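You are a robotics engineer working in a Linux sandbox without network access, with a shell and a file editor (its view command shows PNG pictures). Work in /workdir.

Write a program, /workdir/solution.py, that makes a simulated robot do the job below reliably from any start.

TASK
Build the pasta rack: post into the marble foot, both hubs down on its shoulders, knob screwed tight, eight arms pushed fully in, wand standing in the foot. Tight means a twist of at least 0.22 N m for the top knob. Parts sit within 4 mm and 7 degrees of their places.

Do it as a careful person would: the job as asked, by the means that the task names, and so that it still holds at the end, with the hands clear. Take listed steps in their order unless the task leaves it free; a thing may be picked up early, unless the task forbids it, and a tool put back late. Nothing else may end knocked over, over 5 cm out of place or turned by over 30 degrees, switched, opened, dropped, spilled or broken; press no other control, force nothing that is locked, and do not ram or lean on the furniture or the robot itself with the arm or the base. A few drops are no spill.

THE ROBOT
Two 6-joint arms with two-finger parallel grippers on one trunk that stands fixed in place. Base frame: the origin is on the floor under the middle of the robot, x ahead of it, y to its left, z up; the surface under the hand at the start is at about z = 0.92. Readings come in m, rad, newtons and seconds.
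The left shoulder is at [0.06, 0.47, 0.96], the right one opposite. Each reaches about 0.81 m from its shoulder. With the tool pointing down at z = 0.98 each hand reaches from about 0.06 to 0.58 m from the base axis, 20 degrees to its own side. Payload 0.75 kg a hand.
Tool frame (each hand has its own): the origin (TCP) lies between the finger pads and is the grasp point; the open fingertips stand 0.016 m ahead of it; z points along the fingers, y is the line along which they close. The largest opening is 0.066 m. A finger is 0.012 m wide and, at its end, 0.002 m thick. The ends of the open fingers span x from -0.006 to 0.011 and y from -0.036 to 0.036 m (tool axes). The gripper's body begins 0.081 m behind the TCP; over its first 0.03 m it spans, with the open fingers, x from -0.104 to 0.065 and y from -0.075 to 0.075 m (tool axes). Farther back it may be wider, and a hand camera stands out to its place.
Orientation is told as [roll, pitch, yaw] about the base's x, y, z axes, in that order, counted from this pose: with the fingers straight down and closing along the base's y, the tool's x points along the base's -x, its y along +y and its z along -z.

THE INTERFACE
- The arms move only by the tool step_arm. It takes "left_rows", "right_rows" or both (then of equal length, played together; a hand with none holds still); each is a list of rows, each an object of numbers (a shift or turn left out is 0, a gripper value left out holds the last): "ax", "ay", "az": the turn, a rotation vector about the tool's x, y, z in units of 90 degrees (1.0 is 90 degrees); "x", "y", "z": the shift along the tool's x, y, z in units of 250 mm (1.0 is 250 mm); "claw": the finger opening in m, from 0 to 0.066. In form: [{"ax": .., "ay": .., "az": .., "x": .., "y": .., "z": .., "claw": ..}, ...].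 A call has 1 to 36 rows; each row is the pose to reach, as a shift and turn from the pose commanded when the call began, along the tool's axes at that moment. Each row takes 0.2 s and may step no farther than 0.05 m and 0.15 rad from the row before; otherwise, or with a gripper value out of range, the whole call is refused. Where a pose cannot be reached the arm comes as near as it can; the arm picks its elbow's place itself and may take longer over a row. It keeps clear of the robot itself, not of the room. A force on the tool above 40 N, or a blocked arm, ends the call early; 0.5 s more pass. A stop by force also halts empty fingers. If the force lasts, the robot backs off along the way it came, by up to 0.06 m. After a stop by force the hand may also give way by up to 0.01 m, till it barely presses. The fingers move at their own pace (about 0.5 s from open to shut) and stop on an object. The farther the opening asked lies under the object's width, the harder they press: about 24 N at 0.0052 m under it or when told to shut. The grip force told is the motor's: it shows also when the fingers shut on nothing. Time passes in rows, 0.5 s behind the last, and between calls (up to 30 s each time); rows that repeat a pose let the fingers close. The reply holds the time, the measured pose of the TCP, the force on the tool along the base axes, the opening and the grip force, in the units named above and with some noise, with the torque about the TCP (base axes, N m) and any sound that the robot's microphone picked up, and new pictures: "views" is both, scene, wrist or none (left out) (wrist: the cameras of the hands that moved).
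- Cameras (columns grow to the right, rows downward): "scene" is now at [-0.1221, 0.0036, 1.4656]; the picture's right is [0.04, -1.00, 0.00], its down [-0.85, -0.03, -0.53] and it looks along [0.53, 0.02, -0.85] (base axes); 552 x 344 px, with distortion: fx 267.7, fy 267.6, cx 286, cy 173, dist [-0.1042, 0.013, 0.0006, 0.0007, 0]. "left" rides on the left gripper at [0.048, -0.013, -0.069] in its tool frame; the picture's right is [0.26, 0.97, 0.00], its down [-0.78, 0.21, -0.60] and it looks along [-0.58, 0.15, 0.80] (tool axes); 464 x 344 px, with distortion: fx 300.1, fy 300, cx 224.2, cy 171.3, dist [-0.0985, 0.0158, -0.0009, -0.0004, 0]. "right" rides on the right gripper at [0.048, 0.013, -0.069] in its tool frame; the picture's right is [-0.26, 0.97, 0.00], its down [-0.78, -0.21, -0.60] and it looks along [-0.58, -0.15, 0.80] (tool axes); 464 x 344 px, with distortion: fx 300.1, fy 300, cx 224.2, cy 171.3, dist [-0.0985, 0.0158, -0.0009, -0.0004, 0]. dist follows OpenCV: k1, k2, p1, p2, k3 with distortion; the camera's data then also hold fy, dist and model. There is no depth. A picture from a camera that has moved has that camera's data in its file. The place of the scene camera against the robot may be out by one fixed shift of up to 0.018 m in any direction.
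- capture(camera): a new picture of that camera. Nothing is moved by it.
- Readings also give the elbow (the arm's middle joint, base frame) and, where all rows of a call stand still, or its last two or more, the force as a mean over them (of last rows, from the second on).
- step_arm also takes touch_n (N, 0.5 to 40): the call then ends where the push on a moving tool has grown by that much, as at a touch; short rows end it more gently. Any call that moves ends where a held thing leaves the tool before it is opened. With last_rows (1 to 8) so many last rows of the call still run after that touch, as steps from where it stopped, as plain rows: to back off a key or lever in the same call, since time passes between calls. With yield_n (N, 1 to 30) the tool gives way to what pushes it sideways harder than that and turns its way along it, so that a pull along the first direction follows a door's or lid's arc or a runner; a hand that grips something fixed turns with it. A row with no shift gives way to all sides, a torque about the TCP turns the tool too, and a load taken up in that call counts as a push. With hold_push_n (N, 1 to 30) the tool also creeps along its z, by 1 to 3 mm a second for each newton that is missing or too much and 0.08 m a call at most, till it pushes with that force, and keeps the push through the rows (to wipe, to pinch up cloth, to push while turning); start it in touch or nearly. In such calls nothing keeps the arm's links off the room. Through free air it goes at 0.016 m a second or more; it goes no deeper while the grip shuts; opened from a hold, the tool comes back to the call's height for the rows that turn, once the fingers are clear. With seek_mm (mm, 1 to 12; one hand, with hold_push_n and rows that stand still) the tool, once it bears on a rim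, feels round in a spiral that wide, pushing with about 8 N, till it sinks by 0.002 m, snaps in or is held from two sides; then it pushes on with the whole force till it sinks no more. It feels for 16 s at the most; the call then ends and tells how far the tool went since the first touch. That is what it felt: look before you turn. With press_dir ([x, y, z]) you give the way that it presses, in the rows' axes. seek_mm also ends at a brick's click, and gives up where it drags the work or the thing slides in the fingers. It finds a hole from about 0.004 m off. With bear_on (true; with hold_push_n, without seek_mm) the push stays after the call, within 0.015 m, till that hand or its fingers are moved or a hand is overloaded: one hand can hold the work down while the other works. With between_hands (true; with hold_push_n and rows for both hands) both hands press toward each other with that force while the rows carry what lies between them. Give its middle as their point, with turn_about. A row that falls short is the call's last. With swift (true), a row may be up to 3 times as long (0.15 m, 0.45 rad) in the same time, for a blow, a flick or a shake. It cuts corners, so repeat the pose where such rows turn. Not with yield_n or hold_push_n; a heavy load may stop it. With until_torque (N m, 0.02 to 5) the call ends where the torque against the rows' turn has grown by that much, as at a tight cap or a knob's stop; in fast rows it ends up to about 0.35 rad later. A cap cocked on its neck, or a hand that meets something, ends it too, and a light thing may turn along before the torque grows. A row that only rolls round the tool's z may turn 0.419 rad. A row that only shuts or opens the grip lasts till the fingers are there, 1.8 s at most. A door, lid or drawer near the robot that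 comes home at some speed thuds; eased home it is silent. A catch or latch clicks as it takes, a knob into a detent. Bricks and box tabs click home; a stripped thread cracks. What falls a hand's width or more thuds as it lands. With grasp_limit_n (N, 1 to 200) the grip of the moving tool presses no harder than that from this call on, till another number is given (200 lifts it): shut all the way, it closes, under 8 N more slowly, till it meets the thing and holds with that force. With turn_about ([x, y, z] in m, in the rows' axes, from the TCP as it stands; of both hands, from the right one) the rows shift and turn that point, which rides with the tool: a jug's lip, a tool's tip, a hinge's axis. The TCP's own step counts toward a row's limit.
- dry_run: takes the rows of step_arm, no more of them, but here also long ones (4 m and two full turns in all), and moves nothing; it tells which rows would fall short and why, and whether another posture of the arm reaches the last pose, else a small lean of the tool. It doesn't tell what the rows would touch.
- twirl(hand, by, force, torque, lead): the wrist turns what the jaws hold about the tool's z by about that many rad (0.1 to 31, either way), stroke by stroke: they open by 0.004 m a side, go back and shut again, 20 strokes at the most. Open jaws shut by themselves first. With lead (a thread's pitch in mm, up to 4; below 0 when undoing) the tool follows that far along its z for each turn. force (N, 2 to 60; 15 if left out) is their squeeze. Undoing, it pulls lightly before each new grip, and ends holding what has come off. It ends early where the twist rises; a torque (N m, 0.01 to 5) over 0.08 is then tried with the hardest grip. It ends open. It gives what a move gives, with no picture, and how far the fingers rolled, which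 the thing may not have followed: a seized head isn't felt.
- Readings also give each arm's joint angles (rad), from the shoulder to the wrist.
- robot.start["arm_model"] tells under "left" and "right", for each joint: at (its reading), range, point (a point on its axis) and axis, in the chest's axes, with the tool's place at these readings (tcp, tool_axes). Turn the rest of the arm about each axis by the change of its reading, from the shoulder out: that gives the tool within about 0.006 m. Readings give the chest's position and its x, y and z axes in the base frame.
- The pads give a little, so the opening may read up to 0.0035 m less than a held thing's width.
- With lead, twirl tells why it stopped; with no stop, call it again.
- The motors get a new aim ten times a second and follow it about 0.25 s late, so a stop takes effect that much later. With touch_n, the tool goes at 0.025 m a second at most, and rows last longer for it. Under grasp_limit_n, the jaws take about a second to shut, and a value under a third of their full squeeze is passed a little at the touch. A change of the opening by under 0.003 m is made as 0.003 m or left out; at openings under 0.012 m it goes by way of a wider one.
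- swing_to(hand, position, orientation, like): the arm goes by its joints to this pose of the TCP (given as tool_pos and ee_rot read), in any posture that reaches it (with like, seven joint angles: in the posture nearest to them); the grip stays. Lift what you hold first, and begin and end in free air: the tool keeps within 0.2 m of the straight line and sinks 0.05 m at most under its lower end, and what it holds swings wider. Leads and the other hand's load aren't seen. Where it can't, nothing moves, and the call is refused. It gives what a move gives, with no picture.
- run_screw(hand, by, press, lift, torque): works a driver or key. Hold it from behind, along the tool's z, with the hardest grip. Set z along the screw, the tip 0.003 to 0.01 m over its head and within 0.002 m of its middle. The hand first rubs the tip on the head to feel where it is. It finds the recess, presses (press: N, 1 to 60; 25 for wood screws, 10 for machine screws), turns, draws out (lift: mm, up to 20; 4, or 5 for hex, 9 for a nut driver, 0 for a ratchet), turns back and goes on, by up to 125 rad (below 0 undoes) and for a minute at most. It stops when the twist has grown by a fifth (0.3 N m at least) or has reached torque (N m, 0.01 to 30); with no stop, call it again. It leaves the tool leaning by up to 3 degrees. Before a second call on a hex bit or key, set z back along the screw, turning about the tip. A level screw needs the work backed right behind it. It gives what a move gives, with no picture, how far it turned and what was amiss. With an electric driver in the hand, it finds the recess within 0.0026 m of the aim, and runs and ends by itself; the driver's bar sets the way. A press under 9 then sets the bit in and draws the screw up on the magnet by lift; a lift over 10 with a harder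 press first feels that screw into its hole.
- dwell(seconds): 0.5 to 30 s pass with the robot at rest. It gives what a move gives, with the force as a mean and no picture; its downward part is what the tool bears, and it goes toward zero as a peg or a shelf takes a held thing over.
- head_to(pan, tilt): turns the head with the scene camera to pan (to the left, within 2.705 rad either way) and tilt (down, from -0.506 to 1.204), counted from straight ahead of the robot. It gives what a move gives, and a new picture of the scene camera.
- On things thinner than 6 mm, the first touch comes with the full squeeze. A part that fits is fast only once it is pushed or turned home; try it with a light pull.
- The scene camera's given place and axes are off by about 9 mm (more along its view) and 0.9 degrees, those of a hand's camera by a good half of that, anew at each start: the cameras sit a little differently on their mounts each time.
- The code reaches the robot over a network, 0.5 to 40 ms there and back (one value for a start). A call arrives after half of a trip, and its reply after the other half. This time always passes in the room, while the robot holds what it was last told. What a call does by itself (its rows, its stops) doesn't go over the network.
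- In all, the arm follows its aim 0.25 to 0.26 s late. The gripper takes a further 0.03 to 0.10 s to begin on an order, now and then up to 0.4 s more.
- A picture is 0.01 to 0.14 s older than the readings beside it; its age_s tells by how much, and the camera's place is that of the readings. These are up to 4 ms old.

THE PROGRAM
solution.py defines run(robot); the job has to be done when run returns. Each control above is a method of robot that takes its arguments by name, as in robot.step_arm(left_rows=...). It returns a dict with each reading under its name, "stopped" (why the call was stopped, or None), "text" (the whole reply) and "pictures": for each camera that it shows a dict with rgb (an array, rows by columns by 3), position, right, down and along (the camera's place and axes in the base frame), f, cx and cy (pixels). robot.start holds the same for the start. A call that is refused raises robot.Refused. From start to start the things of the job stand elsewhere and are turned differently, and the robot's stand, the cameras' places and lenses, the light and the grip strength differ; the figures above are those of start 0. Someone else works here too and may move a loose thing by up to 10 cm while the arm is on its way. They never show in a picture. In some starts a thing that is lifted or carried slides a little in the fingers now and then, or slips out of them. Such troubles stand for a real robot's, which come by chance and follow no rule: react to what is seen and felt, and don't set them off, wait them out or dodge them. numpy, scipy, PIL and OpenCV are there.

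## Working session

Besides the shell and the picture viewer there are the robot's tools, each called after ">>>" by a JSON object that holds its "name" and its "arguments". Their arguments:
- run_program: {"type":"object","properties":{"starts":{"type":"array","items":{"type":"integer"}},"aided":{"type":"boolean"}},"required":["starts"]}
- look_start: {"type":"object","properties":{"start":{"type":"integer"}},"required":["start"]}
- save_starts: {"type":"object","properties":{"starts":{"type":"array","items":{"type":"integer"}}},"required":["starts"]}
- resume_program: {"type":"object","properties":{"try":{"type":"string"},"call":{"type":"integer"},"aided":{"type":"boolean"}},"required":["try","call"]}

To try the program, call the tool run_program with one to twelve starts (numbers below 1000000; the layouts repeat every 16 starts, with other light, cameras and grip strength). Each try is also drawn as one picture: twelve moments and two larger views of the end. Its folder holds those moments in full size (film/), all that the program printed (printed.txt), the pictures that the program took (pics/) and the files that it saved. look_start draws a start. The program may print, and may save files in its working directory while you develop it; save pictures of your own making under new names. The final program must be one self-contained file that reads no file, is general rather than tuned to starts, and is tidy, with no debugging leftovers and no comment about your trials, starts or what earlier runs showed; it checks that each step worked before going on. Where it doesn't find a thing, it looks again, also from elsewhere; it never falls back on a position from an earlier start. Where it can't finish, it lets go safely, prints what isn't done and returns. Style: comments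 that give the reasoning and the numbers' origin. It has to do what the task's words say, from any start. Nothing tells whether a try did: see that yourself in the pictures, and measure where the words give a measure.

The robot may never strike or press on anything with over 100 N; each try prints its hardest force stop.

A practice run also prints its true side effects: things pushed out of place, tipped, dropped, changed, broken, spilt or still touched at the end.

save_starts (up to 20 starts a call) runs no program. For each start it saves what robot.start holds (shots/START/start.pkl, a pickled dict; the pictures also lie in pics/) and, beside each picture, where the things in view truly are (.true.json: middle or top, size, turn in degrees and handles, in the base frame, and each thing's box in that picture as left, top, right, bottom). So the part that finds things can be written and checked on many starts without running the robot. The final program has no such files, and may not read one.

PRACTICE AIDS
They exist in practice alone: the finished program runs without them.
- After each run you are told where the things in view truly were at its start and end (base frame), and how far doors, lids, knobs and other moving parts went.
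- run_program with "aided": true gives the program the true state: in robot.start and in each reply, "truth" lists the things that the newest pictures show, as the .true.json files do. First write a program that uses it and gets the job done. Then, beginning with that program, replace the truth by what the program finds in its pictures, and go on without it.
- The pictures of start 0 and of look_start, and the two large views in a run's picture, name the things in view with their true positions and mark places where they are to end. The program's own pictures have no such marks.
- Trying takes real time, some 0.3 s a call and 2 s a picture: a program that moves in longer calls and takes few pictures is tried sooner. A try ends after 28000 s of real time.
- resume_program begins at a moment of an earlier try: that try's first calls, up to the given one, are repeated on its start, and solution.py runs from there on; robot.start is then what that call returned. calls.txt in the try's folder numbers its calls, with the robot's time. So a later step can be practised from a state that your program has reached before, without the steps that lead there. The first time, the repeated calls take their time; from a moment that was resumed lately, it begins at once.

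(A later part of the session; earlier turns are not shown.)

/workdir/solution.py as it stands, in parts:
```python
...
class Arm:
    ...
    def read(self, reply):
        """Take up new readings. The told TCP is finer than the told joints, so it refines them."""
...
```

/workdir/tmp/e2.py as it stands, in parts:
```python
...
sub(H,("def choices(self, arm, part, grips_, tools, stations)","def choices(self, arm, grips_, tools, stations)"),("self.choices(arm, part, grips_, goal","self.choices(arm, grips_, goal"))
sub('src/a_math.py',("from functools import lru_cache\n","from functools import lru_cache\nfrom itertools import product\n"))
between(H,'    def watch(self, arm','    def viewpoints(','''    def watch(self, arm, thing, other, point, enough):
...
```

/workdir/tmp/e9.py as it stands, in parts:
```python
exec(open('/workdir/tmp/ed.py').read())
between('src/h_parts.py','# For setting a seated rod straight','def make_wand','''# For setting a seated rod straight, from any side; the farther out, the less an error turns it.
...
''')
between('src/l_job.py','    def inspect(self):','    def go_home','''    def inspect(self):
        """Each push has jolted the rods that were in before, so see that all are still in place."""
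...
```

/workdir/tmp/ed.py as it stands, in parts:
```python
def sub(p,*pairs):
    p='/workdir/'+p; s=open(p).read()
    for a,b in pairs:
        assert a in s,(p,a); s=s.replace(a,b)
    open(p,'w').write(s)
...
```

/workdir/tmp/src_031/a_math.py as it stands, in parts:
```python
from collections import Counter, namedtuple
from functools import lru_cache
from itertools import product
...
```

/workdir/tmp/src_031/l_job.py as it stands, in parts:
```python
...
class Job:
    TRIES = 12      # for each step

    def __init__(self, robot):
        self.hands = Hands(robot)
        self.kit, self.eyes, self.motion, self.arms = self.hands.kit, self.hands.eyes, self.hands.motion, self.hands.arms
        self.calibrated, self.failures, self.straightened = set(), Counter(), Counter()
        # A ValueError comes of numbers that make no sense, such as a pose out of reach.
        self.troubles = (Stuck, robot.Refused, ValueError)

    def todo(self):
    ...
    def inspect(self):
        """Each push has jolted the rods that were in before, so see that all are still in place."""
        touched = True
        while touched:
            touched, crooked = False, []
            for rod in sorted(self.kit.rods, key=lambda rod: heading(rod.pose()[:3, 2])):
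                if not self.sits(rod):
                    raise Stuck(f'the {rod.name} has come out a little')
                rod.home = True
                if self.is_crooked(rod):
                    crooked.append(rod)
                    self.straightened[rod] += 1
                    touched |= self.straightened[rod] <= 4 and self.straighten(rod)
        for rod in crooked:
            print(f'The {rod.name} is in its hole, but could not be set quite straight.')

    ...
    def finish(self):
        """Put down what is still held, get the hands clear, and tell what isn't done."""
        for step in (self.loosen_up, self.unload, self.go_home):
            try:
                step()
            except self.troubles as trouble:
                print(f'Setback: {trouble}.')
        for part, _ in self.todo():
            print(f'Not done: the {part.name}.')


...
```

```bash
cd /workdir && cat src/j_fitting.py src/k_screwing.py
```

```text
# ---------------------------------------------------------------------------------------------
# Putting a held part in its seat.
# ---------------------------------------------------------------------------------------------

class Fitting:
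    def __init__(self, hands, part, seat, choice):
        self.hands, self.motion, self.part, self.seat, self.choice = hands, hands.motion, part, seat, choice
        self.arm, self.eye = choice.arm, hands.other(choice.arm)
        # Which way round it goes in.
        self.like = part.alike[norm(twist_between(self.base() @ part.alike, choice.tool @ part.local())[:, 3:]).argmin()]

    def base(self):
        return self.seat.parent.pose() @ self.seat.local

    def tool(self, height):
        """The tool's pose with the part this far out of its seat."""
        return self.base() @ pose(height * UP) @ self.like @ inverse(self.part.local())

    def error(self):
        """The part's pose against its seat, as a twist about the end that goes in first."""
        mouth = pose(self.seat.mouth)
        return twist_between(self.base() @ mouth, self.part.pose() @ inverse(self.like) @ mouth)

    def height(self):
        return self.error()[2]

    def tip(self):
        return carry(self.part.local() @ inverse(self.like), self.seat.mouth)

    def insert(self, gates):
        """Take the part through these of its seat's gates, push it home and let go."""
        try:
            for gate in gates:
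                self.enter(gate)
            if not gates:
                self.watch(0.65 * MM)
            self.push_home()
        except Stuck:
            # Half way into its last hole it stays put; and if it has slipped out of the fingers, it may
            # well have dropped in. The next look will tell how it sits. Else it is drawn out again.
            if self.hands.holds(self.arm) and self.height_in_picture() > self.seat.gates[-1] / 2:
                self.motion.glide(self.arm, self.tool(self.seat.gates[0] + 0.02), 0.005, learn=0)
                raise
        self.part.lodge(self.seat, 0, 2 * MM)
        self.hands.kept_free = []
        self.hands.let_go(self.arm)

    def stage(self):
        """Bring the part before its seat, and keep the rest of its way free of the other arm."""
        hands, arm, part = self.hands, self.arm, self.part
        passing = np.array([self.choice.q] + [hands.posture(arm, self.choice.tool @ T, self.choice.q) for T in (np.eye(4), BACK)])
        hands.make_room(arm, passing)
        hands.go(arm, self.choice.q)
        hands.check_held(arm, part)
        hands.glance()
        hands.kept_free = [arm_boxes(arm, q, arm.opening) for q in passing] + [boxes_of(part.shape, self.base())]
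        part.loosen(3)      # it may have slid in the fingers on the way
        self.watch(0.9 * MM)

    def watch(self, enough):
        things, point = (self.part, self.seat.parent), carry(self.base(), self.seat.mouth + self.height() * UP)
        seen = self.hands.watch(self.eye, *things, point, enough)
        self.hands.check_held(self.arm, self.part)
        for thing in things:
            if thing not in seen:
                raise Lost(thing)
        if norm(twist_between(self.choice.tool, self.tool(0))[3:]) > 7 * DEG:
            raise Stuck(f'the {self.part.name} has turned in the fingers')

    def enter(self, gate):
        """Get the part well past the rim of a hole. Where it catches, back off and look anew."""
        inside = max(gate - 8 * MM, 0)
        for _ in range(4):
            if self.height() < gate + 5 * MM or self.creep(gate + 5 * MM, 0.01):
                if norm(self.error()[:2]) > 1.2 * MM:
                    self.line_up(gate + 4 * MM)
                self.watch(0.65 * MM)
                self.line_up(gate + 3 * MM)
                if self.creep(inside, 2.5 * MM) and self.height_in_picture() < gate - 4 * MM:
                    return
            self.line_up(self.height() + 8 * MM)
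            self.part.loosen(1)
            self.seat.parent.loosen(1)
        raise Stuck(f'the {self.part.name} does not go in')

    def line_up(self, height):
        for count in range(8):
            error = self.error()
            if norm(error[:2]) < (0.4 + 0.03 * count) * MM and norm(error[3:]) < 0.8 * DEG and abs(error[2] - height) < 1.5 * MM:
                return
            self.motion.glide(self.arm, self.tool(height), hold=1)

    def creep(self, goal, step):
        """Go down to a height in steps, mending the line on the way. Gives whether it got there."""
        height = self.height()
        while height > goal:
            height = max(height - step, goal)
            for _ in range(3):
                self.motion.glide(self.arm, self.tool(height), 0.004, hold=1, learn=0.3)
                if norm(self.error()[:2]) < 0.9 * MM:
                    break
            # In free air the soft arm trails its aim by under 3 mm.
            if self.height() > height + 4.5 * MM:
                return False
        return True

    def height_in_picture(self):
        """The post leans by 2.5 degrees at a touch, which the arm cannot feel, and stands up again
        when let go. So a picture has to tell how far in the part is; it is then forgotten."""
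        eyes, things = self.hands.eyes, [self.seat.parent, self.part]
        take_back = eyes.remember()
        self.hands.kit.post.loosen(2 * (self.hands.kit.post.seat is not None))
        self.part.loosen(0.5)
        eyes.look(self.eye, things)
        height = self.height()
        take_back()
        return height

    def push_home(self):
        """The arm is a spring of 0.75 N/mm, so aiming past the seat pushes with up to 9 N. At a
        rod, the post's lean takes up 9 mm of that, and the foot would tip at 5 N."""
        self.creep(0, 5 * MM if self.height() < 0.02 else 0.01)
        height = np.inf
        for past in (4, 8, 12):
            self.motion.glide(self.arm, self.tool(-past * MM), 0.003, hold=1, learn=0)
            height, before = self.height_in_picture(), height
            if height < 1.5 * MM or height > before - 0.5 * MM:
                break
        # Ease off, but not quite: the arm may overshoot by 2 mm and would draw the part out again.
        self.motion.glide(self.arm, self.tool(max(height, 0) - 2.5 * MM), 0.003, learn=0)
        if height > 4 * MM:
            raise Stuck(f'the {self.part.name} jams on its way in')
# ---------------------------------------------------------------------------------------------
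# Screwing the knob on. No hand reaches over the post's top, so it is turned from the side, in
# strokes: the hand swings round the post, opens and swings back.
# ---------------------------------------------------------------------------------------------

class Screwing:
    STEP = 4 * DEG
    PITCH = 1 * MM
    # The task asks for 0.22 N m. The twist is read to some 0.05 N m; the pads slip at about 0.35.
    ASKED, TIGHT = 0.22, 0.35
    GRIPS = grips(32, 48, [((0, 0, 27), 4, slanted(a), (0, 1, 0), 0) for a in (50, 60, 70, 80)])

    def __init__(self, hands):
        self.hands, self.motion, self.knob = hands, hands.motion, hands.kit.knob
        self.height = min(self.knob.offset()[2], 0)
        arcs = [(arm, grip, *self.arc(arm, grip)) for arm in hands.arms for grip in self.GRIPS.poses]
        self.arm, self.grip, self.angles, self.postures = max(arcs, key=lambda arc: len(arc[2]) * (1 + hands.whim * hands.random.normal()))
        if len(self.angles) < 6:
            raise Stuck('neither hand can swing round the knob')

    def axis(self):
        return self.knob.seat.parent.pose() @ self.knob.seat.local

    def tool(self, angles, press=0.0):
        return self.axis() @ pose((self.height - press) * UP) @ turn('z', angles) @ self.grip

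    def arc(self, arm, grip):
        """The longest clockwise swing with this grip: the angles, and the postures along it."""
        angles = -np.arange(0, 2 * np.pi, self.STEP)
        space = self.hands.space(arm, self.GRIPS.opening, (), without=[self.knob], alone=True)
        tools = self.axis() @ turn('z', angles) @ grip
        q = np.array([arm.solve(shifted(tools, height * UP)) for height in (-(THREAD + 2) * MM, 2 * MM)])
        fine = (arm.ease(q) > 0.08).all(0)
        fine[fine] = space.gaps(q[0][fine], fine=3) > 0.012
        best = [], []
        for first, wrist in zip(*np.nonzero(fine & (arm.ease(arm.solve(tools @ BACK)) > 0))):
            order = (first + np.arange(30)) % len(angles)
            steady = fine[order, wrist] & (abs(np.diff(q[0, order, wrist], axis=0, prepend=q[0, order[:1], wrist])).max(1) < 0.25)
            count = np.append(steady, False).argmin()
            if count > len(best[0]):
                best = angles[first] - self.STEP * np.arange(count), q[0, order[:count], wrist]
        return best

    def swing(self, angles, press=0.0, **options):
        path = [self.arm.q]
        for T in self.tool(angles, press):
            path.append(self.hands.posture(self.arm, T, path[-1]))
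        self.motion.follow(self.arm, path[1:], **options)

    def swing_back(self, index):
        self.swing(np.append(self.angles[index:0:-2], self.angles[0]), hold=1)
        self.motion.settle(self.arm, self.tool(self.angles[0]), 1.2 * MM, tries=3)

    def idle_twists(self):
        """What the joints' friction makes the twist read at each angle, with the fingers open."""
        twists = [0.0]
        for k in range(1, len(self.angles)):
            self.swing(self.angles[k:k + 1], learn=0)
            twists.append(self.arm.moment[2])
        self.swing_back(len(self.angles) - 1)
        return twists

    def stroke(self, idle):
        """Gives the most twist that was felt, and the angle at which the knob held firm (or None)."""
        arm, index, twists = self.arm, 0, [0.0]
        self.motion.fingers(arm, 0.0, 4)
        width, firm = arm.width, False
        if abs(width + 1.5 * MM - self.GRIPS.width) > 3 * MM:
            raise Stuck(f'the fingers shut to {width / MM:.0f} mm, not on the knob')
        while index < len(self.angles) - 1 and not firm:
            ahead = self.angles[index + 1:][:4 if twists[-1] < 0.15 else 1]
            self.swing(ahead, 1.5 * MM, learn=0)
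            index += len(ahead)
            twists.append(arm.moment[2] - idle[index])
            # A knob that holds against the pads rolls out between them, so the grip narrows.
            firm = twists[-1] > self.TIGHT or arm.width < width - 1.5 * MM
        self.motion.fingers(arm, self.GRIPS.opening)
        self.height = max(self.height - self.PITCH * index * self.STEP / (2 * np.pi), -THREAD * MM)
        self.knob.lodge(self.knob.seat, self.height, 2 * MM)
        self.swing_back(index)
        return max(twists), index * self.STEP if firm else None

    def tighten(self):
        """Turn till the knob holds firm in two strokes running, the second time at once."""
        hands, arm = self.hands, self.arm
        hands.make_room(arm, self.postures, self.GRIPS.opening)
        hands.go(arm, hands.posture(arm, self.tool(self.angles[0]) @ BACK, self.postures[0]), self.GRIPS.opening)
        hands.sighted(arm, self.knob)
        arm.opening = self.GRIPS.opening
        self.motion.glide(arm, self.tool(self.angles[0]))
        self.swing_back(0)
        idle, felt = self.idle_twists(), []
        for _ in range(int(1.5 * THREAD * MM / self.PITCH * 2 * np.pi / np.ptp(self.angles)) + 4):
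            twist, firm = self.stroke(idle)
            felt = felt + [twist] if firm else []
            if len(felt) > 1 and firm < 45 * DEG and max(felt) > self.ASKED + 0.05:
                hands.let_go(arm)
                return max(felt)
        hands.let_go(arm)
        raise Stuck('the knob does not come tight')
```

```bash
cd /workdir && cat src/f_vision.py
```

```text
# ---------------------------------------------------------------------------------------------
# Seeing. A part is measured by fitting the edges of its shape to the edges in a picture.
# ---------------------------------------------------------------------------------------------

class Camera:
    """A lens at a pose, with what stands in its view; a View has a picture as well."""

    def __init__(self, picture, T, solids, fingers=()):
        self.focal, self.centre = np.array([picture['f'], picture['fy']]), np.array([picture['cx'], picture['cy']])
        self.dist, self.size = np.array(picture['dist'], float), np.array(picture['rgb'].shape[1::-1])
        self.pose, self.solids = T, solids
        self.free = np.ones(self.size[::-1], np.uint8)
        for hull in fingers:
            X = np.vstack([np.linspace(a, b, 7) for a in hull for b in hull])
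            X = X[abs(X[:, :2]).max(1) < 1.5 * X[:, 2]]
            if len(X):
                cv2.fillConvexPoly(self.free, cv2.convexHull(self.project(X).astype(np.int32)), 0)
        self.free = cv2.erode(self.free, np.ones((5, 5), np.uint8))

    def project(self, X):
        a, b = np.moveaxis(np.clip(X[..., :2] / np.maximum(X[..., 2:], 1e-3), -1.6, 1.6), -1, 0)
        k1, k2, p1, p2 = self.dist[:4]
        r2 = a * a + b * b
        bulge = 1 + k1 * r2 + k2 * r2 * r2
        return self.centre + self.focal * np.stack([a * bulge + 2 * p1 * a * b + p2 * (r2 + 2 * a * a),
                                                    b * bulge + p1 * (r2 + 2 * b * b) + 2 * p2 * a * b], -1)

    def rays(self, uv):
        K = np.array([[self.focal[0], 0, self.centre[0]], [0, self.focal[1], self.centre[1]], [0, 0, 1]])
        flat = cv2.undistortPointsIter(np.array(uv, float).reshape(-1, 1, 2), K, self.dist, None, None, (3, 20, 1e-8))
        return np.c_[flat[:, 0], np.ones(len(flat))]

    def shows(self, uv, masked=True):
        inside = ((uv > 3) & (uv < self.size - 4)).all(-1)
        column, row = np.moveaxis(np.where(inside[..., None], uv + 0.5, 0).astype(int), -1, 0)
        return inside & (self.free[row, column] > 0) if masked else inside

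    @staticmethod
    def hidden(X, boxes, halves, rounds):
        """Whether the sight lines to these points pass through a box or drum (all in camera axes)."""
        back = inverse(boxes)
        eye, line = back[:, None, :3, 3], X @ np.swapaxes(back[:, :3, :3], 1, 2)
        line, halves = np.where(abs(line) < 1e-9, 1e-9, line), halves[:, None] - 0.3 * MM
        enter, leave = (-np.sign(line) * halves - eye) / line, (np.sign(line) * halves - eye) / line
        a, b = (line[..., :2] ** 2).sum(-1), (line[..., :2] * eye[..., :2]).sum(-1)
        root = np.sqrt(np.maximum(b * b - a * ((eye[..., :2] ** 2).sum(-1) - halves[..., 0] ** 2), 0))
        enter = np.maximum(enter.max(-1), np.where(rounds[:, None], (-b - root) / a, -np.inf))
        leave = np.minimum(leave.min(-1), np.where(rounds[:, None], (-b + root) / a, np.inf))
        return ((enter < leave) & (enter < 1) & (enter > 0)).any(0)

    def screens(self, thing):
        """The boxes of all that may hide this thing, in camera axes."""
        others = [(shape, inverse(self.pose) @ T) for owner, shape, T in self.solids
                  if owner is not thing and not (thing.askew and shape.corners(T)[..., 2].max() < TABLE + 0.04)]
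        return (np.concatenate([T @ shape.boxes for shape, T in others]),
                np.concatenate([shape.halves for shape, _ in others]),
                np.concatenate([shape.rounds for shape, _ in others]))

    def marks(self, shape, T, screens, masked=True):
        """The visible edge points of a shape at T (camera axes): the points, their pixels, their
        normals there and how far (px) a twist of the shape moves them along these."""
        points, tangents = shape.outline(inverse(T)[:3, 3])
        X = carry(T, points)
        uv = self.project(X)
        keep = (X[:, 2] > 0.02) & self.shows(uv, masked)
        if masked:
            keep[keep] = ~self.hidden(X[keep], *screens)
            if shape.profile is None:
                keep[keep] = ~self.hidden(X[keep], T @ shape.boxes, shape.halves, shape.rounds)
        points, tangents, X, uv = points[keep], tangents[keep], X[keep], uv[keep]
        slopes = (self.project(X[:, None] + 1e-5 * T[:3, :3].T) - uv[:, None]) / 1e-5
        run = (tangents[..., None] * slopes).sum(1)
        normals = unit(run[:, ::-1] * [1, -1])
        if shape.profile is not None:       # there they point outwards
            normals *= np.sign(((uv - self.project(carry(T, shape.core(points)))) * normals).sum(1, keepdims=True))
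        # Two edges within 3 px of each other blur into one, and one seen end-on has no direction.
        step = uv - uv[:, None]
        off, along = abs((step * normals[:, None]).sum(2)), abs((step * unit(run)[:, None]).sum(2))
        crowded = (off > 0.5 + 0.3 * along) & (off < 3) & (along < 6) & (abs(normals @ normals.T) > 0.97)
        keep = ~crowded.any(1) & (norm(run) * X[:, 2] > 0.3 * self.focal[0])
        push = (slopes * normals[:, None]).sum(2)
        return points[keep], uv[keep], normals[keep], np.c_[push, np.cross(points, push)][keep]

    def jitter(self, shape, T):
        """What one picture can't tell of a pose, as blur and bevels shift all edges by some 0.25 px."""
        middle = shape.points.mean(0)
        X = carry(T, middle)
        sight, pixel = unit(X) @ T[:3, :3], 0.25 * norm(X) / self.focal[0]
        cov = np.diag([(0.1 * MM) ** 2 + (0.5 * pixel) ** 2] * 3 + [(0.1 * DEG) ** 2] * 3)
        cov[:3, :3] += np.outer(sight, sight) * (pixel * norm(X) / shape.girth) ** 2
        return adjoint(pose(middle)) @ cov @ adjoint(pose(middle)).T


class View(Camera):
    EDGE = 0.4          # px by which a single edge point may be off
    SWELL = 0.4         # px by which glare or shade may widen or narrow the whole outline of a round thing
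    MARGIN = 120        # px round the edge maps, so that a search may run over the picture's rim

    def __init__(self, picture, T, solids, fingers=()):
        super().__init__(picture, T, solids, fingers)
        self.raw = picture['rgb']
        self.image = cv2.GaussianBlur(self.raw.astype(np.float32), (0, 0), 0.6)
        self.maps = None

    def edges(self, uv, normals, reach):
        """The offset (px) along each normal to the likeliest edge, that edge's strength, and how
        clearly (0 to 1) it runs the way it should, which grain and clutter seldom do."""
        offsets = np.arange(-reach - 1, reach + 1.01, 0.5)
        grid = uv[:, None] + offsets[:, None] * normals[:, None]
        strips = [cv2.remap(self.image, (grid + k * (normals[:, ::-1] * [1, -1])[:, None]).astype(np.float32), None,
                            cv2.INTER_CUBIC, borderMode=cv2.BORDER_REPLICATE) for k in (-1, 0, 1)]
        colours, offsets = np.maximum(sum(strips) / 3, 0), offsets[2:-2]
        strength, astray = norm(colours[:, 3:-1] - colours[:, 1:-3]), norm(strips[2] - strips[0])[:, 2:-2]
        # A lens blurs light, not grey values: with the gamma left in, edges lie 0.2 px to their dark side.
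        steep = norm(colours[:, 2:] ** 1.4 - colours[:, :-2] ** 1.4)
        before, at, after = steep[:, :-2], steep[:, 1:-1], steep[:, 2:]
        strength = strength * ((at >= before) & (at > after))
        best = np.arange(len(uv)), (np.sqrt(strength) * np.exp(-0.5 * (offsets / (0.8 * reach)) ** 2)).argmax(1)
        bend = np.minimum(before[best] - 2 * at[best] + after[best], -1e-9)
        return (offsets[best[1]] + 0.5 * np.clip(0.5 * (before[best] - after[best]) / bend, -1, 1), strength[best],
                strength[best] ** 2 / (strength[best] ** 2 + astray[best] ** 2 + 3 ** 2))

    def edge_maps(self):
        """How clear an edge of each of 8 directions is at each pixel, above its surroundings."""
        if self.maps is None:
            smooth = cv2.GaussianBlur(self.image, (0, 0), 1.1)
            right, down = cv2.Sobel(smooth, -1, 1, 0) / 8, cv2.Sobel(smooth, -1, 0, 1) / 8
            maps = []
            for a in np.arange(8) * np.pi / 8:
                c, s = np.float32(np.cos(a)), np.float32(np.sin(a))
                steep = np.maximum(norm(right * c + down * s) - norm(down * c - right * s), 0)
                steep /= steep + 4
                maps.append(np.pad((steep - cv2.blur(steep, (15, 15))) * self.free, self.MARGIN))
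            self.maps = np.array(maps)
        return self.maps

    def best_shift(self, maps, layers, uv, reach):
        """The shift, within reach px, at which these pixels score highest in their layers."""
        corner = np.clip(np.round(uv).astype(int) + self.MARGIN - reach, 0, self.size + 2 * (self.MARGIN - reach) - 1)
        windows = np.lib.stride_tricks.sliding_window_view(maps, (2 * reach + 1,) * 2, (1, 2))
        scores = windows[layers, corner[:, 1], corner[:, 0]].sum(0)
        row, column = np.unravel_index(scores.argmax(), scores.shape)
        return scores[row, column], np.array([column, row]) - reach

    def search(self, shape, T, cov, marks, random):
        """Twists of T, drawn from its doubt, at which the shape's edges fall on the picture's."""
        points, uv, normals, moves = (m[::len(m) // 130 + 1] for m in marks)
        doubt = np.sqrt(((moves @ cov) * moves).sum(1)).max()
        if doubt < 1.2:
            return [np.zeros(6)]
        slopes = (self.project(np.array([carry(twisted(T, 1e-4 * e), points) for e in np.eye(6)])) - uv) / 1e-4
        drift = slopes.mean(1).T
        gain = cov @ drift.T @ np.linalg.inv(drift @ cov @ drift.T + 0.25 * np.eye(2))
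        layers = np.round(heading(normals) / (np.pi / 8)).astype(int) % 8
        # Round by round, ever more closely about the best few of the round before.
        best, share = np.zeros((1, 6)), 1.0
        while share * doubt > 1.2 and share > 0.03:
            draws = random.multivariate_normal(np.zeros(6), cov * share ** 2, int(np.clip(25 * doubt * share, 40, 400)), method='eigh')
            draws[:len(best)] = 0
            twists, found = best[np.arange(len(draws)) % len(best)] + draws, []
            for twist, placed in zip(twists, twisted(T, twists)):
                score, shift = self.best_shift(self.edge_maps(), layers, self.project(carry(placed, points)),
                                               int(min(2 * doubt * share ** 1.5 + 1, 20)))
                twist = twist + gain @ shift
                found.append((score - 0.1 * twist @ np.linalg.solve(cov, twist), twist))
            best = []
            for _, twist in sorted(found, key=lambda f: -f[0])[:60]:
                if len(best) < 12 and all(abs(moves @ (twist - other)).max() > 2.5 for other in best):
                    best.append(twist)
            best, share = np.array(best), share * 0.35
        return [np.zeros(6), *best[:6]]

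    def refine(self, shape, T, cov, twist, screens, masked, reaches):
        """Fit by Gauss-Newton, from a twist of T whose doubt is cov."""
        prior, turned, swell = np.linalg.inv(cov), shape.profile is not None, 0.0
        for reach in reaches:
            _, uv, normals, moves = self.marks(shape, twisted(T, twist), screens, masked)
            if len(uv) < 8:
                return None
            offsets, strength, clarity = self.edges(uv, normals, reach)
            for _ in range(3):
                misses = (offsets - swell) / reach
                weights = (np.maximum(1 - (misses / 0.9) ** 2, 0) ** 2 / (1 + (misses / 0.25) ** 2)
                           * clarity * strength / (strength + 5) / (self.EDGE * reach / 2) ** 2)
                # The swell is fitted along with the twist, and eliminated from the equations.
                shares = turned * weights / (weights.sum() + 1 / self.SWELL ** 2)
                telling = weights[:, None] * (moves - shares @ moves)
                information = telling.T @ moves
                step = np.linalg.solve(information + prior, telling.T @ offsets - prior @ twist)
                twist, offsets = twist + step, offsets - moves @ step
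                swell = shares @ offsets
        met, surprise = np.exp(-((offsets - swell) / 1.1) ** 2) * clarity, twist @ prior @ twist
        return Fit(twist, information, (information + prior) @ twist, met.mean(), len(met), surprise,
                   (met - 0.33).sum() - 0.25 * surprise)

    def fit(self, shape, T, cov, screens, random, masked=True):
        marks = self.marks(shape, T, screens, masked)
        if len(marks[0]) < 10:
            return None
        starts = self.search(shape, T, cov, marks, random)
        reaches = (5, 4, 3, 2, 2) if len(starts) > 1 else (3, 2, 2)
        fits = [self.refine(shape, T, cov, twist, screens, masked, reaches) for twist in starts]
        return max(filter(None, fits), key=lambda fit: fit.merit, default=None)


# Information and pull are what the picture alone says: its cost is twist' information twist / 2 - pull' twist.
Fit = namedtuple('Fit', 'twist information pull quality count surprise merit')


class Eyes:
    # Shares of a shape's edges that are met: about 0.8 by a right fit, 0.2 to 0.4 by clutter alone.
    GOOD, SURE = 0.47, 0.75

    def __init__(self, robot, belief, arms, things, random):
        self.robot, self.belief, self.arms, self.things, self.random = robot, belief, arms, things, random
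        self.head = Thing(belief, 'scene', None)
        self.lenses = dict(robot.start['pictures'])

    def place_head(self, picture):
        u, _, v = np.linalg.svd(np.transpose([picture['right'], picture['down'], picture['along']]))
        self.head.put(None, pose(picture['position'], u @ v), spread(12, 0.7))

    def remember(self):
        """Gives a function that takes back all that is learnt from now on."""
        mean, cov, notes = self.belief.mean.copy(), self.belief.cov.copy(), [dict(vars(thing)) for thing in self.things]

        def take_back():
            self.belief.mean, self.belief.cov = mean.copy(), cov.copy()
            for thing, note in zip(self.things, notes):
                vars(thing).update(note)
        return take_back

    def solids(self, eye):
        solids = [(thing, thing.shape, thing.pose()) for thing in self.things if not thing.missing]
        for arm in self.arms:
            if arm is not eye:
                frames = arm.frames(arm.q)
                solids += [(None, UPPER_ARM, frames[1]), (None, FOREARM, frames[2]), (None, GRIPPER, frames[-1]),
                           (None, arm.fingers.shape, frames[-1])]
        return solids

    def camera(self, eye, picture=None, masked=True):
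        """The view of an arm's camera or the head's; without a picture, only its geometry."""
        kind, picture = (View, picture) if picture else (Camera, self.lenses[eye.name])
        hulls = [carry(inverse(eye.lens()), hull) for hull in eye.fingers.shape.hulls] if masked and eye is not self.head else []
        camera = kind(picture, self.viewpoint(eye)[0], self.solids(eye), hulls)
        camera.eye = eye
        return camera

    def viewpoint(self, eye, q=None):
        """The pose of a camera, and how that follows the belief."""
        if eye is self.head:
            return eye.pose(), eye.jacobian()
        T, J = eye.pose(q) @ eye.lens(), eye.jacobian(q)
        J[:, eye.mount] = adjoint(T)
        return T, J

    def relation(self, eye, thing, share=1.0):
        """A thing's pose in a camera's axes, and how that follows the belief, in the thing's axes."""
        camera, J = self.viewpoint(eye)
        T = thing.pose()
        return inverse(camera) @ T, adjoint(inverse(T)) @ (thing.jacobian() - share * J)

    def match(self, view, thing, knocks=0, guessed=None):
        """Fit a thing that may have had some knocks. Gives the fit (or None), the pose in the
        camera's axes that it started from, and that pose's doubt without knocks. Guessed: a thing whose
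        place was read off this same picture. That shares most of the camera's error, and proves nothing."""
        view.pose, view.solids = self.viewpoint(view.eye)[0], self.solids(view.eye)
        T, J = self.relation(view.eye, thing, 0.25 if guessed else 1)
        cov = J @ self.belief.cov @ J.T + view.jitter(thing.shape, T)
        own = thing is getattr(view.eye, 'fingers', None)
        return view.fit(thing.shape, T, cov + knocks ** 2 * thing.shake(), view.screens(thing), self.random, masked=not own), T, cov

    def measure(self, view, thing, knocks=0, guessed=None):
        """Learn from a thing's fit if that is good; gives whether it is. While the fit leaves doubt,
        the thing is looked for ever farther off, as far as so many knocks would have moved it."""
        fit, T, cov = self.match(view, thing, 0, guessed)
        for k in (3, 9):
            if k <= knocks and not (fit and fit.quality > self.SURE and fit.surprise < 10):
                wider = self.match(view, thing, k)[0]
                if wider and wider.merit > (fit.merit + 1.5 if fit else 3):
                    fit = wider
        # The black fingers have few edges, but clear ones.
        if not fit or fit.quality < (self.SURE if thing.name == 'fingers' else self.GOOD + 2 / fit.count):
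            return False
        if guessed:
            guessed.loosen(60)
        elif fit.surprise > 25:
            return False
        else:
            knocked = max((k for k in (0, 1, 2, 4, 9) if k <= knocks + 2), key=lambda k: self.evidence(fit, cov, thing, k))
            for member in thing.joined():
                member.loosen(knocked)
        self.learn(view, thing, fit, T)
        return True

    @staticmethod
    def evidence(fit, cov, thing, knocks):
        """How likely (as a log) a fit is after so many knocks. One in twelve looks follows a knock."""
        cov = cov + knocks ** 2 * thing.shake()
        spread_ = np.eye(6) + fit.information @ cov
        return (fit.pull @ cov @ np.linalg.solve(spread_, fit.pull) - np.linalg.slogdet(spread_)[1]) / 2 - 2.5 * (knocks > 0)

    def learn(self, view, thing, fit, T):
        """The Kalman filter's step for a fit that started from T, gone over anew if the belief moves far."""
        belief, jitter = self.belief, view.jitter(thing.shape, T)
        seen, rest, before = twisted(T, fit.twist), fit.pull - fit.information @ fit.twist, belief.mean.copy()
        for _ in range(1 if norm(fit.twist[3:]) < 0.5 * DEG else 3):
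            T, J = self.relation(view.eye, thing)
            cov = J @ belief.cov @ J.T + jitter
            gain = belief.cov @ J.T @ np.linalg.inv(np.eye(6) + fit.information @ cov)
            belief.mean = before + gain @ (rest + fit.information @ (twist_between(T, seen) + J @ (belief.mean - before)))
        belief.cov -= gain @ fit.information @ J @ belief.cov
        belief.cov = (belief.cov + belief.cov.T) / 2
        view.pose = self.viewpoint(view.eye)[0]

    def capture(self, eye):
        """A new view. A hand's own fingers show in it, and tell how its camera sits."""
        picture = self.robot.capture(camera=eye.name)['pictures'][eye.name]
        if eye is not self.head:
            self.measure(self.camera(eye, picture, masked=False), eye.fingers)
        return self.camera(eye, picture)

    def look(self, eye, wanted=(), knocks=3):
        """Take a picture and measure all that it shows. Gives those of the wanted things that were
        seen; these alone are searched for farther off as well."""
        view = self.capture(eye)
        seen = [thing for thing in wanted if self.measure(view, thing, knocks)
                or (knocks > 3 and thing.parent in self.arms and thing.parent is not eye and find_in_hand(self, view, thing))]
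        for thing in self.things:
            if not thing.missing and thing not in wanted and len(thing.shape.points) and self.worth_it(eye, thing):
                self.measure(view, thing)
        return seen

    def worth_it(self, eye, thing):
        """Far things are too small to learn from, and are better not mistaken for their neighbours."""
        return norm(self.relation(eye, thing)[0][:3, 3]) < (0.25 + 4 * thing.shape.girth)

    def doubt_between(self, thing, other, point):
        """The rows that give, from the belief, the error of a thing against another at a point."""
        J = adjoint(pose(-point)) @ (thing.jacobian() - other.jacobian())
        return np.vstack([J[:3], 0.03 * J[3:]])

    def doubt(self, rows):
        return np.sqrt(np.trace(rows @ self.belief.cov @ rows.T))

    def doubt_after(self, camera, eye, q, things, rows):
        """The doubt in those rows that would be left after a picture from this posture."""
        camera.pose, own = self.viewpoint(eye, q)
        J, information, jitter = [], [], []
        for thing in things:
            T = inverse(camera.pose) @ thing.pose()
            moves = camera.marks(thing.shape, T, camera.screens(thing))[3]
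            if len(moves) < 14:
                return 3 * self.doubt(rows)     # it wouldn't even show
            moves = moves - moves.mean(0) * (thing.shape.profile is not None)
            J.append(adjoint(inverse(thing.pose())) @ (thing.jacobian() - own))
            information.append(moves.T @ moves * 0.5 / View.EDGE ** 2)
            jitter.append(camera.jitter(thing.shape, T))
        J, information, cov = np.vstack(J), block_diag(*information), self.belief.cov.copy()
        cov[eye.slop, eye.slop] += np.diag(eye.SLOP ** 2)
        link, spread_ = rows @ cov @ J.T, J @ cov @ J.T + block_diag(*jitter)
        learnt = link @ np.linalg.solve(np.eye(len(J)) + information @ spread_, information @ link.T)
        return np.sqrt(np.trace(rows @ cov @ rows.T - learnt))
```

```bash
cd /workdir && cat src/g_finding.py; cat tmp/dev.py | head -80; cat tmp/full.py; cat tmp/lastpics.py; ls; ls tries 2>/dev/null | tail -5
```

```text
# ---------------------------------------------------------------------------------------------
# Finding. Colour proposes places on the table; the fit of the edges decides between them.
# ---------------------------------------------------------------------------------------------

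ASKEW = 15      # mm: a fallen part lies between the table and the foot's top, which is 35 mm higher


def ramp(value, low, high):
    return np.clip((value - low) / (high - low), 0, 1)


class Plan:
    """A picture as a map of the table, in cells of 3 mm, as far as the arms reach."""
    CELL = 3 * MM
    GRID = np.stack(np.meshgrid(np.arange(0.2, 0.71, CELL), np.arange(-0.72, 0.72, CELL), indexing='ij'), -1)

    def __init__(self, view):
        self.view = view
        uv, shown = self.pixels(TABLE)
        logs = np.log(view.image + 8)
        near = shown & (self.GRID[..., 0] > 0.26) & (self.GRID[..., 0] < 0.55) & (abs(self.GRID[..., 1]) < 0.55)
        table = cv2.remap(logs, uv, None, cv2.INTER_LINEAR)[near if near.any() else shown]
        # Told as ratios to the orange table's, colours hardly change with exposure and colour cast.
        red, green, blue = np.moveaxis(logs - np.median(table, 0), -1, 0)
        self.warmth = red - blue
        self.stuffs = {'marble': ramp(blue - red, 0.35, 0.6) * ramp(green, 0.0, 0.3),
                       'pale': ramp(1.2 * green - red, 0.07, 0.2) * ramp(green, -0.1, 0.2),
                       'dark': (ramp(red + 0.45 * blue - 1.6 * green, 0.06, 0.17)
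                                * ramp(blue - red, 0.55, 0.35) * ramp(red - green, 0.55, 0.4)),
                       'red': ramp(red - green, 0.25, 0.45)}

    def pixels(self, height):
        X = carry(inverse(self.view.pose), np.dstack([self.GRID, np.full(self.GRID.shape[:2], height)]))
        uv = self.view.project(X)
        return uv.astype(np.float32), (X[..., 2] > 0.02) & (abs(X[..., :2]).max(-1) < 1.5 * X[..., 2]) & self.view.shows(uv)

    def outline(self, shape, T):
        """The pixels that a shape covers."""
        mask = np.zeros(self.view.free.shape, np.uint8)
        for corners in shape.corners(inverse(self.view.pose) @ T):
            if (corners[:, 2] > 0.02).all():
                cv2.fillConvexPoly(mask, cv2.convexHull(np.round(self.view.project(corners) * 8).astype(np.int32)), 1, shift=3)
        return mask

    def unexplained(self, stuff, members):
        """Where this stuff shows, other than on known things. What lies on the foot is warmer than its marble."""
        shows = self.stuffs[stuff]
        for owner, shape, T in self.view.solids:
            if owner not in members and getattr(owner, 'stuff', True):
                covered = cv2.dilate(self.outline(shape, T), np.ones((3, 3))) > 0
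                if owner and owner.stuff == 'marble' and covered.any():
                    covered &= self.warmth < np.median(self.warmth[covered]) + 0.12
                shows = shows * ~covered
        return shows

    def spots(self, members, count):
        """The likeliest shifts and turns on the table for these things together: {thing: its
        pose about the origin}. Each is scored by its colour within its outline, less that round it."""
        corners = {thing: thing.shape.corners(T) for thing, T in members.items()}
        points = np.vstack([c.reshape(-1, 3) for c in corners.values()])
        low, high, radius = points[:, 2].min(), points[:, 2].max(), norm(points[:, :2]).max()
        uv, shown = self.pixels((low + high) / 2)
        maps = {stuff: cv2.remap(self.unexplained(stuff, members).astype(np.float32), uv, None, cv2.INTER_LINEAR) * shown
                for stuff in {thing.stuff for thing in members}}
        gap = int(0.4 * (high - low) / self.CELL)       # seen at a slant, its sides stand out by about this
        half = int(radius / self.CELL) + gap + 4
        best, yaws = np.full(shown.shape, -1.0), np.zeros(shown.shape)
        for yaw in np.arange(0, 2 * np.pi, 6 * MM / radius):
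            score = 0
            for stuff, map_ in maps.items():
                inside = np.zeros((2 * half + 1,) * 2, np.uint8)
                for box in (box for thing in members if thing.stuff == stuff for box in corners[thing]):
                    cells = carry(turn('z', yaw), box)[:, 1::-1] / self.CELL + half
                    cv2.fillConvexPoly(inside, cv2.convexHull(np.round(cells * 8).astype(np.int32)), 1, shift=3)
                near, far = (cv2.dilate(inside, np.ones((3, 3)), iterations=n).astype(np.float32) for n in (gap, gap + 3))
                kernel = inside / inside.sum() - (far - near) / (far - near).sum()
                score = score + cv2.filter2D(map_, -1, kernel.astype(np.float32), borderType=cv2.BORDER_REPLICATE) / len(maps)
            yaws[score > best], best = yaw, np.maximum(best, score)
        found = []
        best[(self.GRID[..., 0] < 0.23) | (self.GRID[..., 0] > 0.68)] = -1
        while len(found) < count and best.max() > 0.12:
            cell = np.unravel_index(best.argmax(), best.shape)
            found.append((best[cell], pose(np.r_[self.GRID[cell], 0]) @ turn('z', yaws[cell])))
            best[norm(self.GRID - self.GRID[cell]) < 0.025] = -1
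        return found

    def contrast(self, thing, T):
        """The same score in the picture itself, for a pose that has been fitted."""
        inside = self.outline(thing.shape, T) * self.view.free
        around = cv2.dilate(inside, np.ones((9, 9))) - cv2.dilate(inside, np.ones((3, 3)))
        stuff = self.unexplained(thing.stuff, [thing])
        return np.sum(stuff * inside) / max(inside.sum(), 1) - np.sum(stuff * around) / max(around.sum(), 1)

    def raised(self, part, T):
        """The pose that shows like T, but lies 20 mm higher."""
        sight = self.view.pose[:3, 3] - carry(T, part.middle)
        return shifted(T, sight / sight[2] * 0.02)

    def darkness(self, point):
        """How dark a spot is against the 9 mm round it, from 0 to 1."""
        ring = point + 0.011 * spins(8)[:, :3, 0]
        uv = self.view.project(carry(inverse(self.view.pose), np.vstack([point + 0.002 * spins(8)[:, :3, 0], ring])))
        grey = cv2.remap(self.view.image, uv[None].astype(np.float32), None, cv2.INTER_LINEAR)[0].sum(1)
        return 1 - grey[:8].mean() / np.median(grey[8:]) if self.view.shows(uv).all() else 0.0


def find_in_hand(eyes, view, part):
    """Search for a held part that has swung far about the line between the pads, or slid far along its length."""
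    take_back, arm, local, found = eyes.remember(), part.parent, part.local(), []
    guesses = [(turn('y', angle) @ local, 2 * abs(angle)) for angle in np.arange(-105, 106, 15) * DEG]
    guesses += [(local @ pose(slide * UP), 30 * abs(slide)) for slide in np.linspace(-0.7, 0.7, 14) * part.shape.halves.max()]
    for guess, cost in guesses:
        part.clasp(arm, guess)
        fit = eyes.match(view, part, 5)[0]
        if fit and fit.quality > eyes.GOOD + 4 / fit.count:
            found.append((fit.merit - cost, twisted(part.local(), fit.twist)))
    if found:
        part.clasp(arm, max(found, key=lambda f: f[0])[1])
        part.loosen(3)
        if eyes.measure(view, part):
            return True
    take_back()
    return False


def find(eyes, view, part, stray=False):
    """Search the table for a part, with what it carries; if it isn't there, nothing is changed.
    A stray one may have fallen: it can lie on any side, and be propped up on something."""
    take_back, was = eyes.remember(), part.pose() if part.known else None
    part.sought = True
    view.pose, view.solids = eyes.viewpoint(view.eye)[0], eyes.solids(view.eye)
    plan, found = Plan(view), []
    load = [other for other in eyes.things if other.parent is part]
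    for resting in part.restings[:None if stray else 1]:
        members = {part: resting} if part.stuff else {other: resting @ other.local() for other in load}
        for score, spot in plan.spots(members, 5) if members else []:
            if not part.stuff:
                found.append((score + 0.7, spot @ resting))
                continue
            for T in spot @ spins(2) @ resting:
                for T, askew in [(T, 0), (plan.raised(part, T), ASKEW)][:1 + stray]:
                    part.lay(T, 6, askew)
                    fit = eyes.match(view, part, guessed=part)[0]
                    if fit and fit.quality > eyes.GOOD:
                        contrast = plan.contrast(part, twisted(T, fit.twist))
                        found.append((fit.quality - 2 / fit.count + 0.5 * contrast - 0.004 * (fit.surprise + askew), T))
    for score, T in sorted(found, key=lambda f: -f[0]):
        part.lay(T, 6 if part.stuff else 3, ASKEW * stray)
        if score < 0.75 or not any(eyes.measure(view, member, guessed=part) for member in members):
            continue
        if part.name != 'foot':
            return True
        # Only the wand's hole tells the foot's corners apart. It is dark by 0.4, a vein by 0.1.
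        # A foot that was known before has turned by less than 45 degrees since.
        turns = part.pose() @ spins(4)
        signs = np.array([plan.darkness(carry(T, np.array([*WAND_HOLE, FOOT_TOP]) * MM)) for T in turns])
        if load:
            signs = turns[:, :3, 0] @ was[:3, 0]
        part.lay(turns[signs.argmax()], 2)
        if signs.max() > 0.22 and eyes.measure(view, part, guessed=part):
            return True
    take_back()
    return False
DEBUG=None
import pickle, json, time, os, sys
np.set_printoptions(suppress=True, linewidth=190, precision=2)
CAL0 = {'left': ([0.5,-0.26,-0.02,-1.85,-3.1,-5.98], [-10.6,-2.65,0.1,0.53,0.31,0], [-1.9,0.4,-4.1,0.25,-0.7,-0.27]),
        'right': ([-1.57,0.02,0.21,4.73,-0.16,3.17], [0.6,-3.0,-1.1,0.32,-0.09,0], [0.8,0.5,0.4,0,0,0.09])}
U6 = np.array([MM]*3+[DEG]*3)
def known_cal(arm):
    o,b,m = CAL0[arm.name]; B = arm.belief
    B.fade(arm.offsets,0,np.eye(6)*(0.1*DEG)**2); B.fade(arm.base,0,np.diag(spread(0.5,0.05)**2)); B.fade(arm.mount,0,np.diag(spread(0.3,0.05)**2))
    B.mean[arm.offsets]=np.array(o)*DEG; B.mean[arm.base]=np.array(b)*U6; B.mean[arm.mount]=np.array(m)*U6
def true_pose(t):
    c=np.array(t['centre']); y=t['yaw']*DEG; n=t['name']
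    if n=='rack post': return pose([c[0],c[1],0.933])@turn('z',y)@turn('y',np.pi/2)@pose((0,0,-0.164))
    if n=='rack arm': return pose([c[0],c[1],0.9405])@turn('z',y)@turn('y',np.pi/2)
    if n=='red wand': return pose([c[0],c[1],0.9405])@turn('z',y+np.pi/2)@turn('y',np.pi/2)
    if n=='notched rest': return pose([c[0],c[1],0.92])@turn('z',y+np.pi/2)
    if 'hub' in n: return pose([c[0],c[1],0.935])@turn('z',y)
    return pose([c[0],c[1],0.92])@turn('z',y)
class Spy:
    """Counts calls and logs replies."""
    def __init__(s,robot,n=0): s.r=robot; s.start=robot.start; s.Refused=robot.Refused; s.n=n; s.pics=0; s.truth=[]; s.clock=robot.start['clock']
    def __getattr__(s,k):
        if k in('r','log','n'): raise AttributeError(k)
        f=getattr(s.r,k)
        def g(**kw):
            r=f(**kw); s.n+=1; s.pics+=k=='capture'; s.clock=r.get('clock',s.clock)
            if r.get('truth'):
                s.truth=r['truth']['things'] if isinstance(r['truth'],dict) else r['truth']
                if k in('capture','head_to'):
                    with open('truth.jsonl','a') as f_: f_.write(json.dumps([s.n,[[t.get(k_) for k_ in('name','centre','yaw','tilt')] for t in s.truth]])+'\n')
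            for k_ in r:
                if k_.startswith(('left hand','right hand')): log(s,f'SHORT {k_}: {r[k_]} | '+str([r[h+'_joint angles'] for h in('left','right')]))
            if r.get('stopped') or 'ound' in r['text'] and 'round' not in r['text']: log(s,'REPLY '+r['text'][:300].replace('\n',' | '))
            return r
        return g
def draw(E,view,things,sc=2,crop=None):
    im=cv2.resize(view.raw[...,::-1],None,fx=sc,fy=sc,interpolation=cv2.INTER_CUBIC)
    view.pose, view.solids = E.viewpoint(view.eye)[0], E.solids(view.eye)
    for th in things:
        if th.missing: continue
        _,uv,n,_=view.marks(th.shape,inverse(view.pose)@th.pose(),view.screens(th),th is not getattr(view.eye,'fingers',None))
        if not len(uv): continue
        off,g,_=view.edges(uv,n,2)
        for p,a,o,s in zip(uv,n,off,g):
            t=np.array([-a[1],a[0]]); A,B=[np.round((((p+e*t*1.0)+.5)*sc-.5)*16).astype(int) for e in(-1,1)]
            cv2.line(im,tuple(map(int,A)),tuple(map(int,B)),(0,255,0) if abs(o)<.7 and s>4 else (255,0,255),1,cv2.LINE_AA,4)
    return im
def tile(ims,out,cols):
    h=max(i.shape[0] for i in ims); w=max(i.shape[1] for i in ims); ims=[np.pad(i,((0,h-i.shape[0]),(0,w-i.shape[1]),(0,0))) for i in ims]
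    ims+=[ims[0]*0]*(-len(ims)%cols); cv2.imwrite(out,np.vstack([np.hstack(ims[i:i+cols]) for i in range(0,len(ims),cols)]))
def shapes():
    return {'marble foot':foot_shape(),'rack post':post_shape(),'pale hub':hub_shape(21),'dark hub':hub_shape(14.2),'rack arm':rod_shape(),'red wand':wand_shape(),'top knob':knob_shape(),'notched rest':rest_shape()}
def truth_things(start=0):
    return json.load(open(f'/workdir/shots/{start}/pics/000_scene.true.json'))['things']
TRUE={'foot':'marble foot','post':'rack post','knob':'top knob','wand':'red wand','pale hub':'pale hub','dark hub':'dark hub','rest':'notched rest'}
def true_of(part,things):
    c=[true_pose(t) for t in things if t['name']==TRUE.get(part.name,'rack arm')]
    if not c: return None
    return min(c,key=lambda T:norm(carry(T,part.middle)-part.centre())) if part.known else c[0]
def world(H, things, knocks=1):
    K=H.kit
    for p in K.parts:
        if p.parent is None: p.lay(true_of(p,things),knocks)
    return K
def save_state(J,tag):
    H=J.hands; objs=H.arms+H.things; ix=lambda p: None if p is None else objs.index(p); seats=[None]+list(H.kit.seats.values())+H.kit.holes
    st=dict(mean=H.belief.mean,cov=H.belief.cov,n=H.robot.n,things=[(t.name,ix(t.parent),t.anchor,t.play,[s is t.seat for s in seats].index(True),t.home,t.sought) for t in H.things],head=(H.eyes.head.anchor,H.eyes.head.play),
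      arms=[{k:getattr(a,k) for k in('aim','claw','opening','held_width')} for a in H.arms],edges=[H.motion.edges[a] for a in H.arms],ways=[H.motion.ways[a] for a in H.arms],lenses=H.eyes.lenses,
      headroom=H.headroom,cal=[a in J.calibrated for a in H.arms],rng=H.random.bit_generator.state,q=[a.q for a in H.arms],width=[a.width for a in H.arms])
    pickle.dump(st,open(f'state_{tag}.pkl','wb'))
def load_state(J,path,offline=False):
    H=J.hands; st=pickle.load(open(path,'rb')); objs=H.arms+H.things; seats=[None]+list(H.kit.seats.values())+H.kit.holes
    H.belief.mean,H.belief.cov=st['mean'],st['cov']; H.robot.n=st['n']; H.eyes.lenses=st['lenses']; H.headroom=st['headroom']; H.random.bit_generator.state=st['rng']
    for t,(n,p,a,pl,s,h,*so) in zip(H.things,st['things']):
        assert t.name==n; t.sought=so[0] if so else a is None; t.parent,t.anchor,t.play,t.seat,t.home=(None if p is None else objs[p]),a,pl,seats[s],h
    H.eyes.head.sought=False; H.eyes.head.anchor,H.eyes.head.play=st['head']; J.calibrated={a for a,c in zip(H.arms,st['cal']) if c}
    for a,d,e,w in zip(H.arms,st['arms'],st['edges'],st['ways']): a.__dict__.update(d); H.motion.edges[a]=e; H.motion.ways[a]=w
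    if offline:
        for a,q,w in zip(H.arms,st['q'],st['width']): a.q,a.width=q,w; a.fingers.shape=fingers_shape(w)
def record_looks(H,sc=2):
def run(robot):
    dev_run(robot)
import sys,glob,os,json,cv2,numpy as np
run=sys.argv[1]; n=int(sys.argv[2]); out=sys.argv[3]
fs=[f for f in glob.glob(f'runs/{run}/pics/*.png') if 'scene' not in f]
fs.sort(key=lambda f:int(os.path.basename(f).split('_')[0]))
fs=fs[-n:]
tiles=[]
for f in fs:
    im=cv2.imread(f); im=cv2.resize(im,(348,258),interpolation=cv2.INTER_AREA)
    cv2.putText(im,os.path.basename(f)[:-4],(3,14),cv2.FONT_HERSHEY_SIMPLEX,0.5,(0,255,255),1)
    tiles.append(im)
while len(tiles)%4: tiles.append(np.zeros_like(tiles[0]))
cv2.imwrite(out,np.vstack([np.hstack(tiles[i:i+4]) for i in range(0,len(tiles),4)]))
print(fs[0],fs[-1])
build.py
pics
runs
shots
solution.py
src
start0
tmp
```

```bash
cd /workdir && python3 - <<'E'
exec(open('tmp/ed.py').read())
sub('src/l_job.py',
("""        for step in (self.loosen_up, self.unload, self.go_home):
            try:
                step()
            except self.troubles as trouble:
                print(f'Setback: {trouble}.')
""","""        for step in (self.loosen_up, self.unload, self.go_home):
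            for _ in range(3):
                try:
                    step()
                    break
                except self.troubles as trouble:
                    print(f'Setback: {trouble}.')
"""),
("    TRIES = 12      # for each step\n","    TRIES = 12      # for each step; a rod is set straight half as often at the most\n"),
("self.straightened[rod] <= 4 and","self.straightened[rod] <= self.TRIES // 2 and"))
sub('src/f_vision.py',("One in twelve looks follows a knock.","Odds of 1 to 12 are set against any knock."))
sub('src/a_math.py',("from collections import Counter, namedtuple\n",'''"""Builds the pasta rack: post, pale hub, dark hub, knob, eight arms and wand, in that order.

The parts are found and measured by fitting their shapes to the cameras' pictures. One hand carries
a part while the other watches it go in, and each step is checked before the next is begun.
"""
from collections import Counter, namedtuple
'''))
E
python3 build.py && python3 build.py final && python3 -c "
import ast;s=open('solution.py').read();ast.parse(s);print(len(s.splitlines()))" && (python3 -m pyflakes solution.py 2>&1 | head) ; grep -n -i -E "truth|open\(|pickle|debug|trial|start [0-9]|earlier|TODO" solution.py; cp -r src tmp/src_032; cp solution.py tmp/solution_032.py
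```

```text
2456
python3.13: No module named pyflakes
2174:    def todo(self):
2192:            step, part = len(self.todo()), None
2201:                part, seat = self.todo()[0]
2240:        hands.headroom = 0.042 if len(self.todo()) > 1 else 0.0
2449:        for part, _ in self.todo():
```

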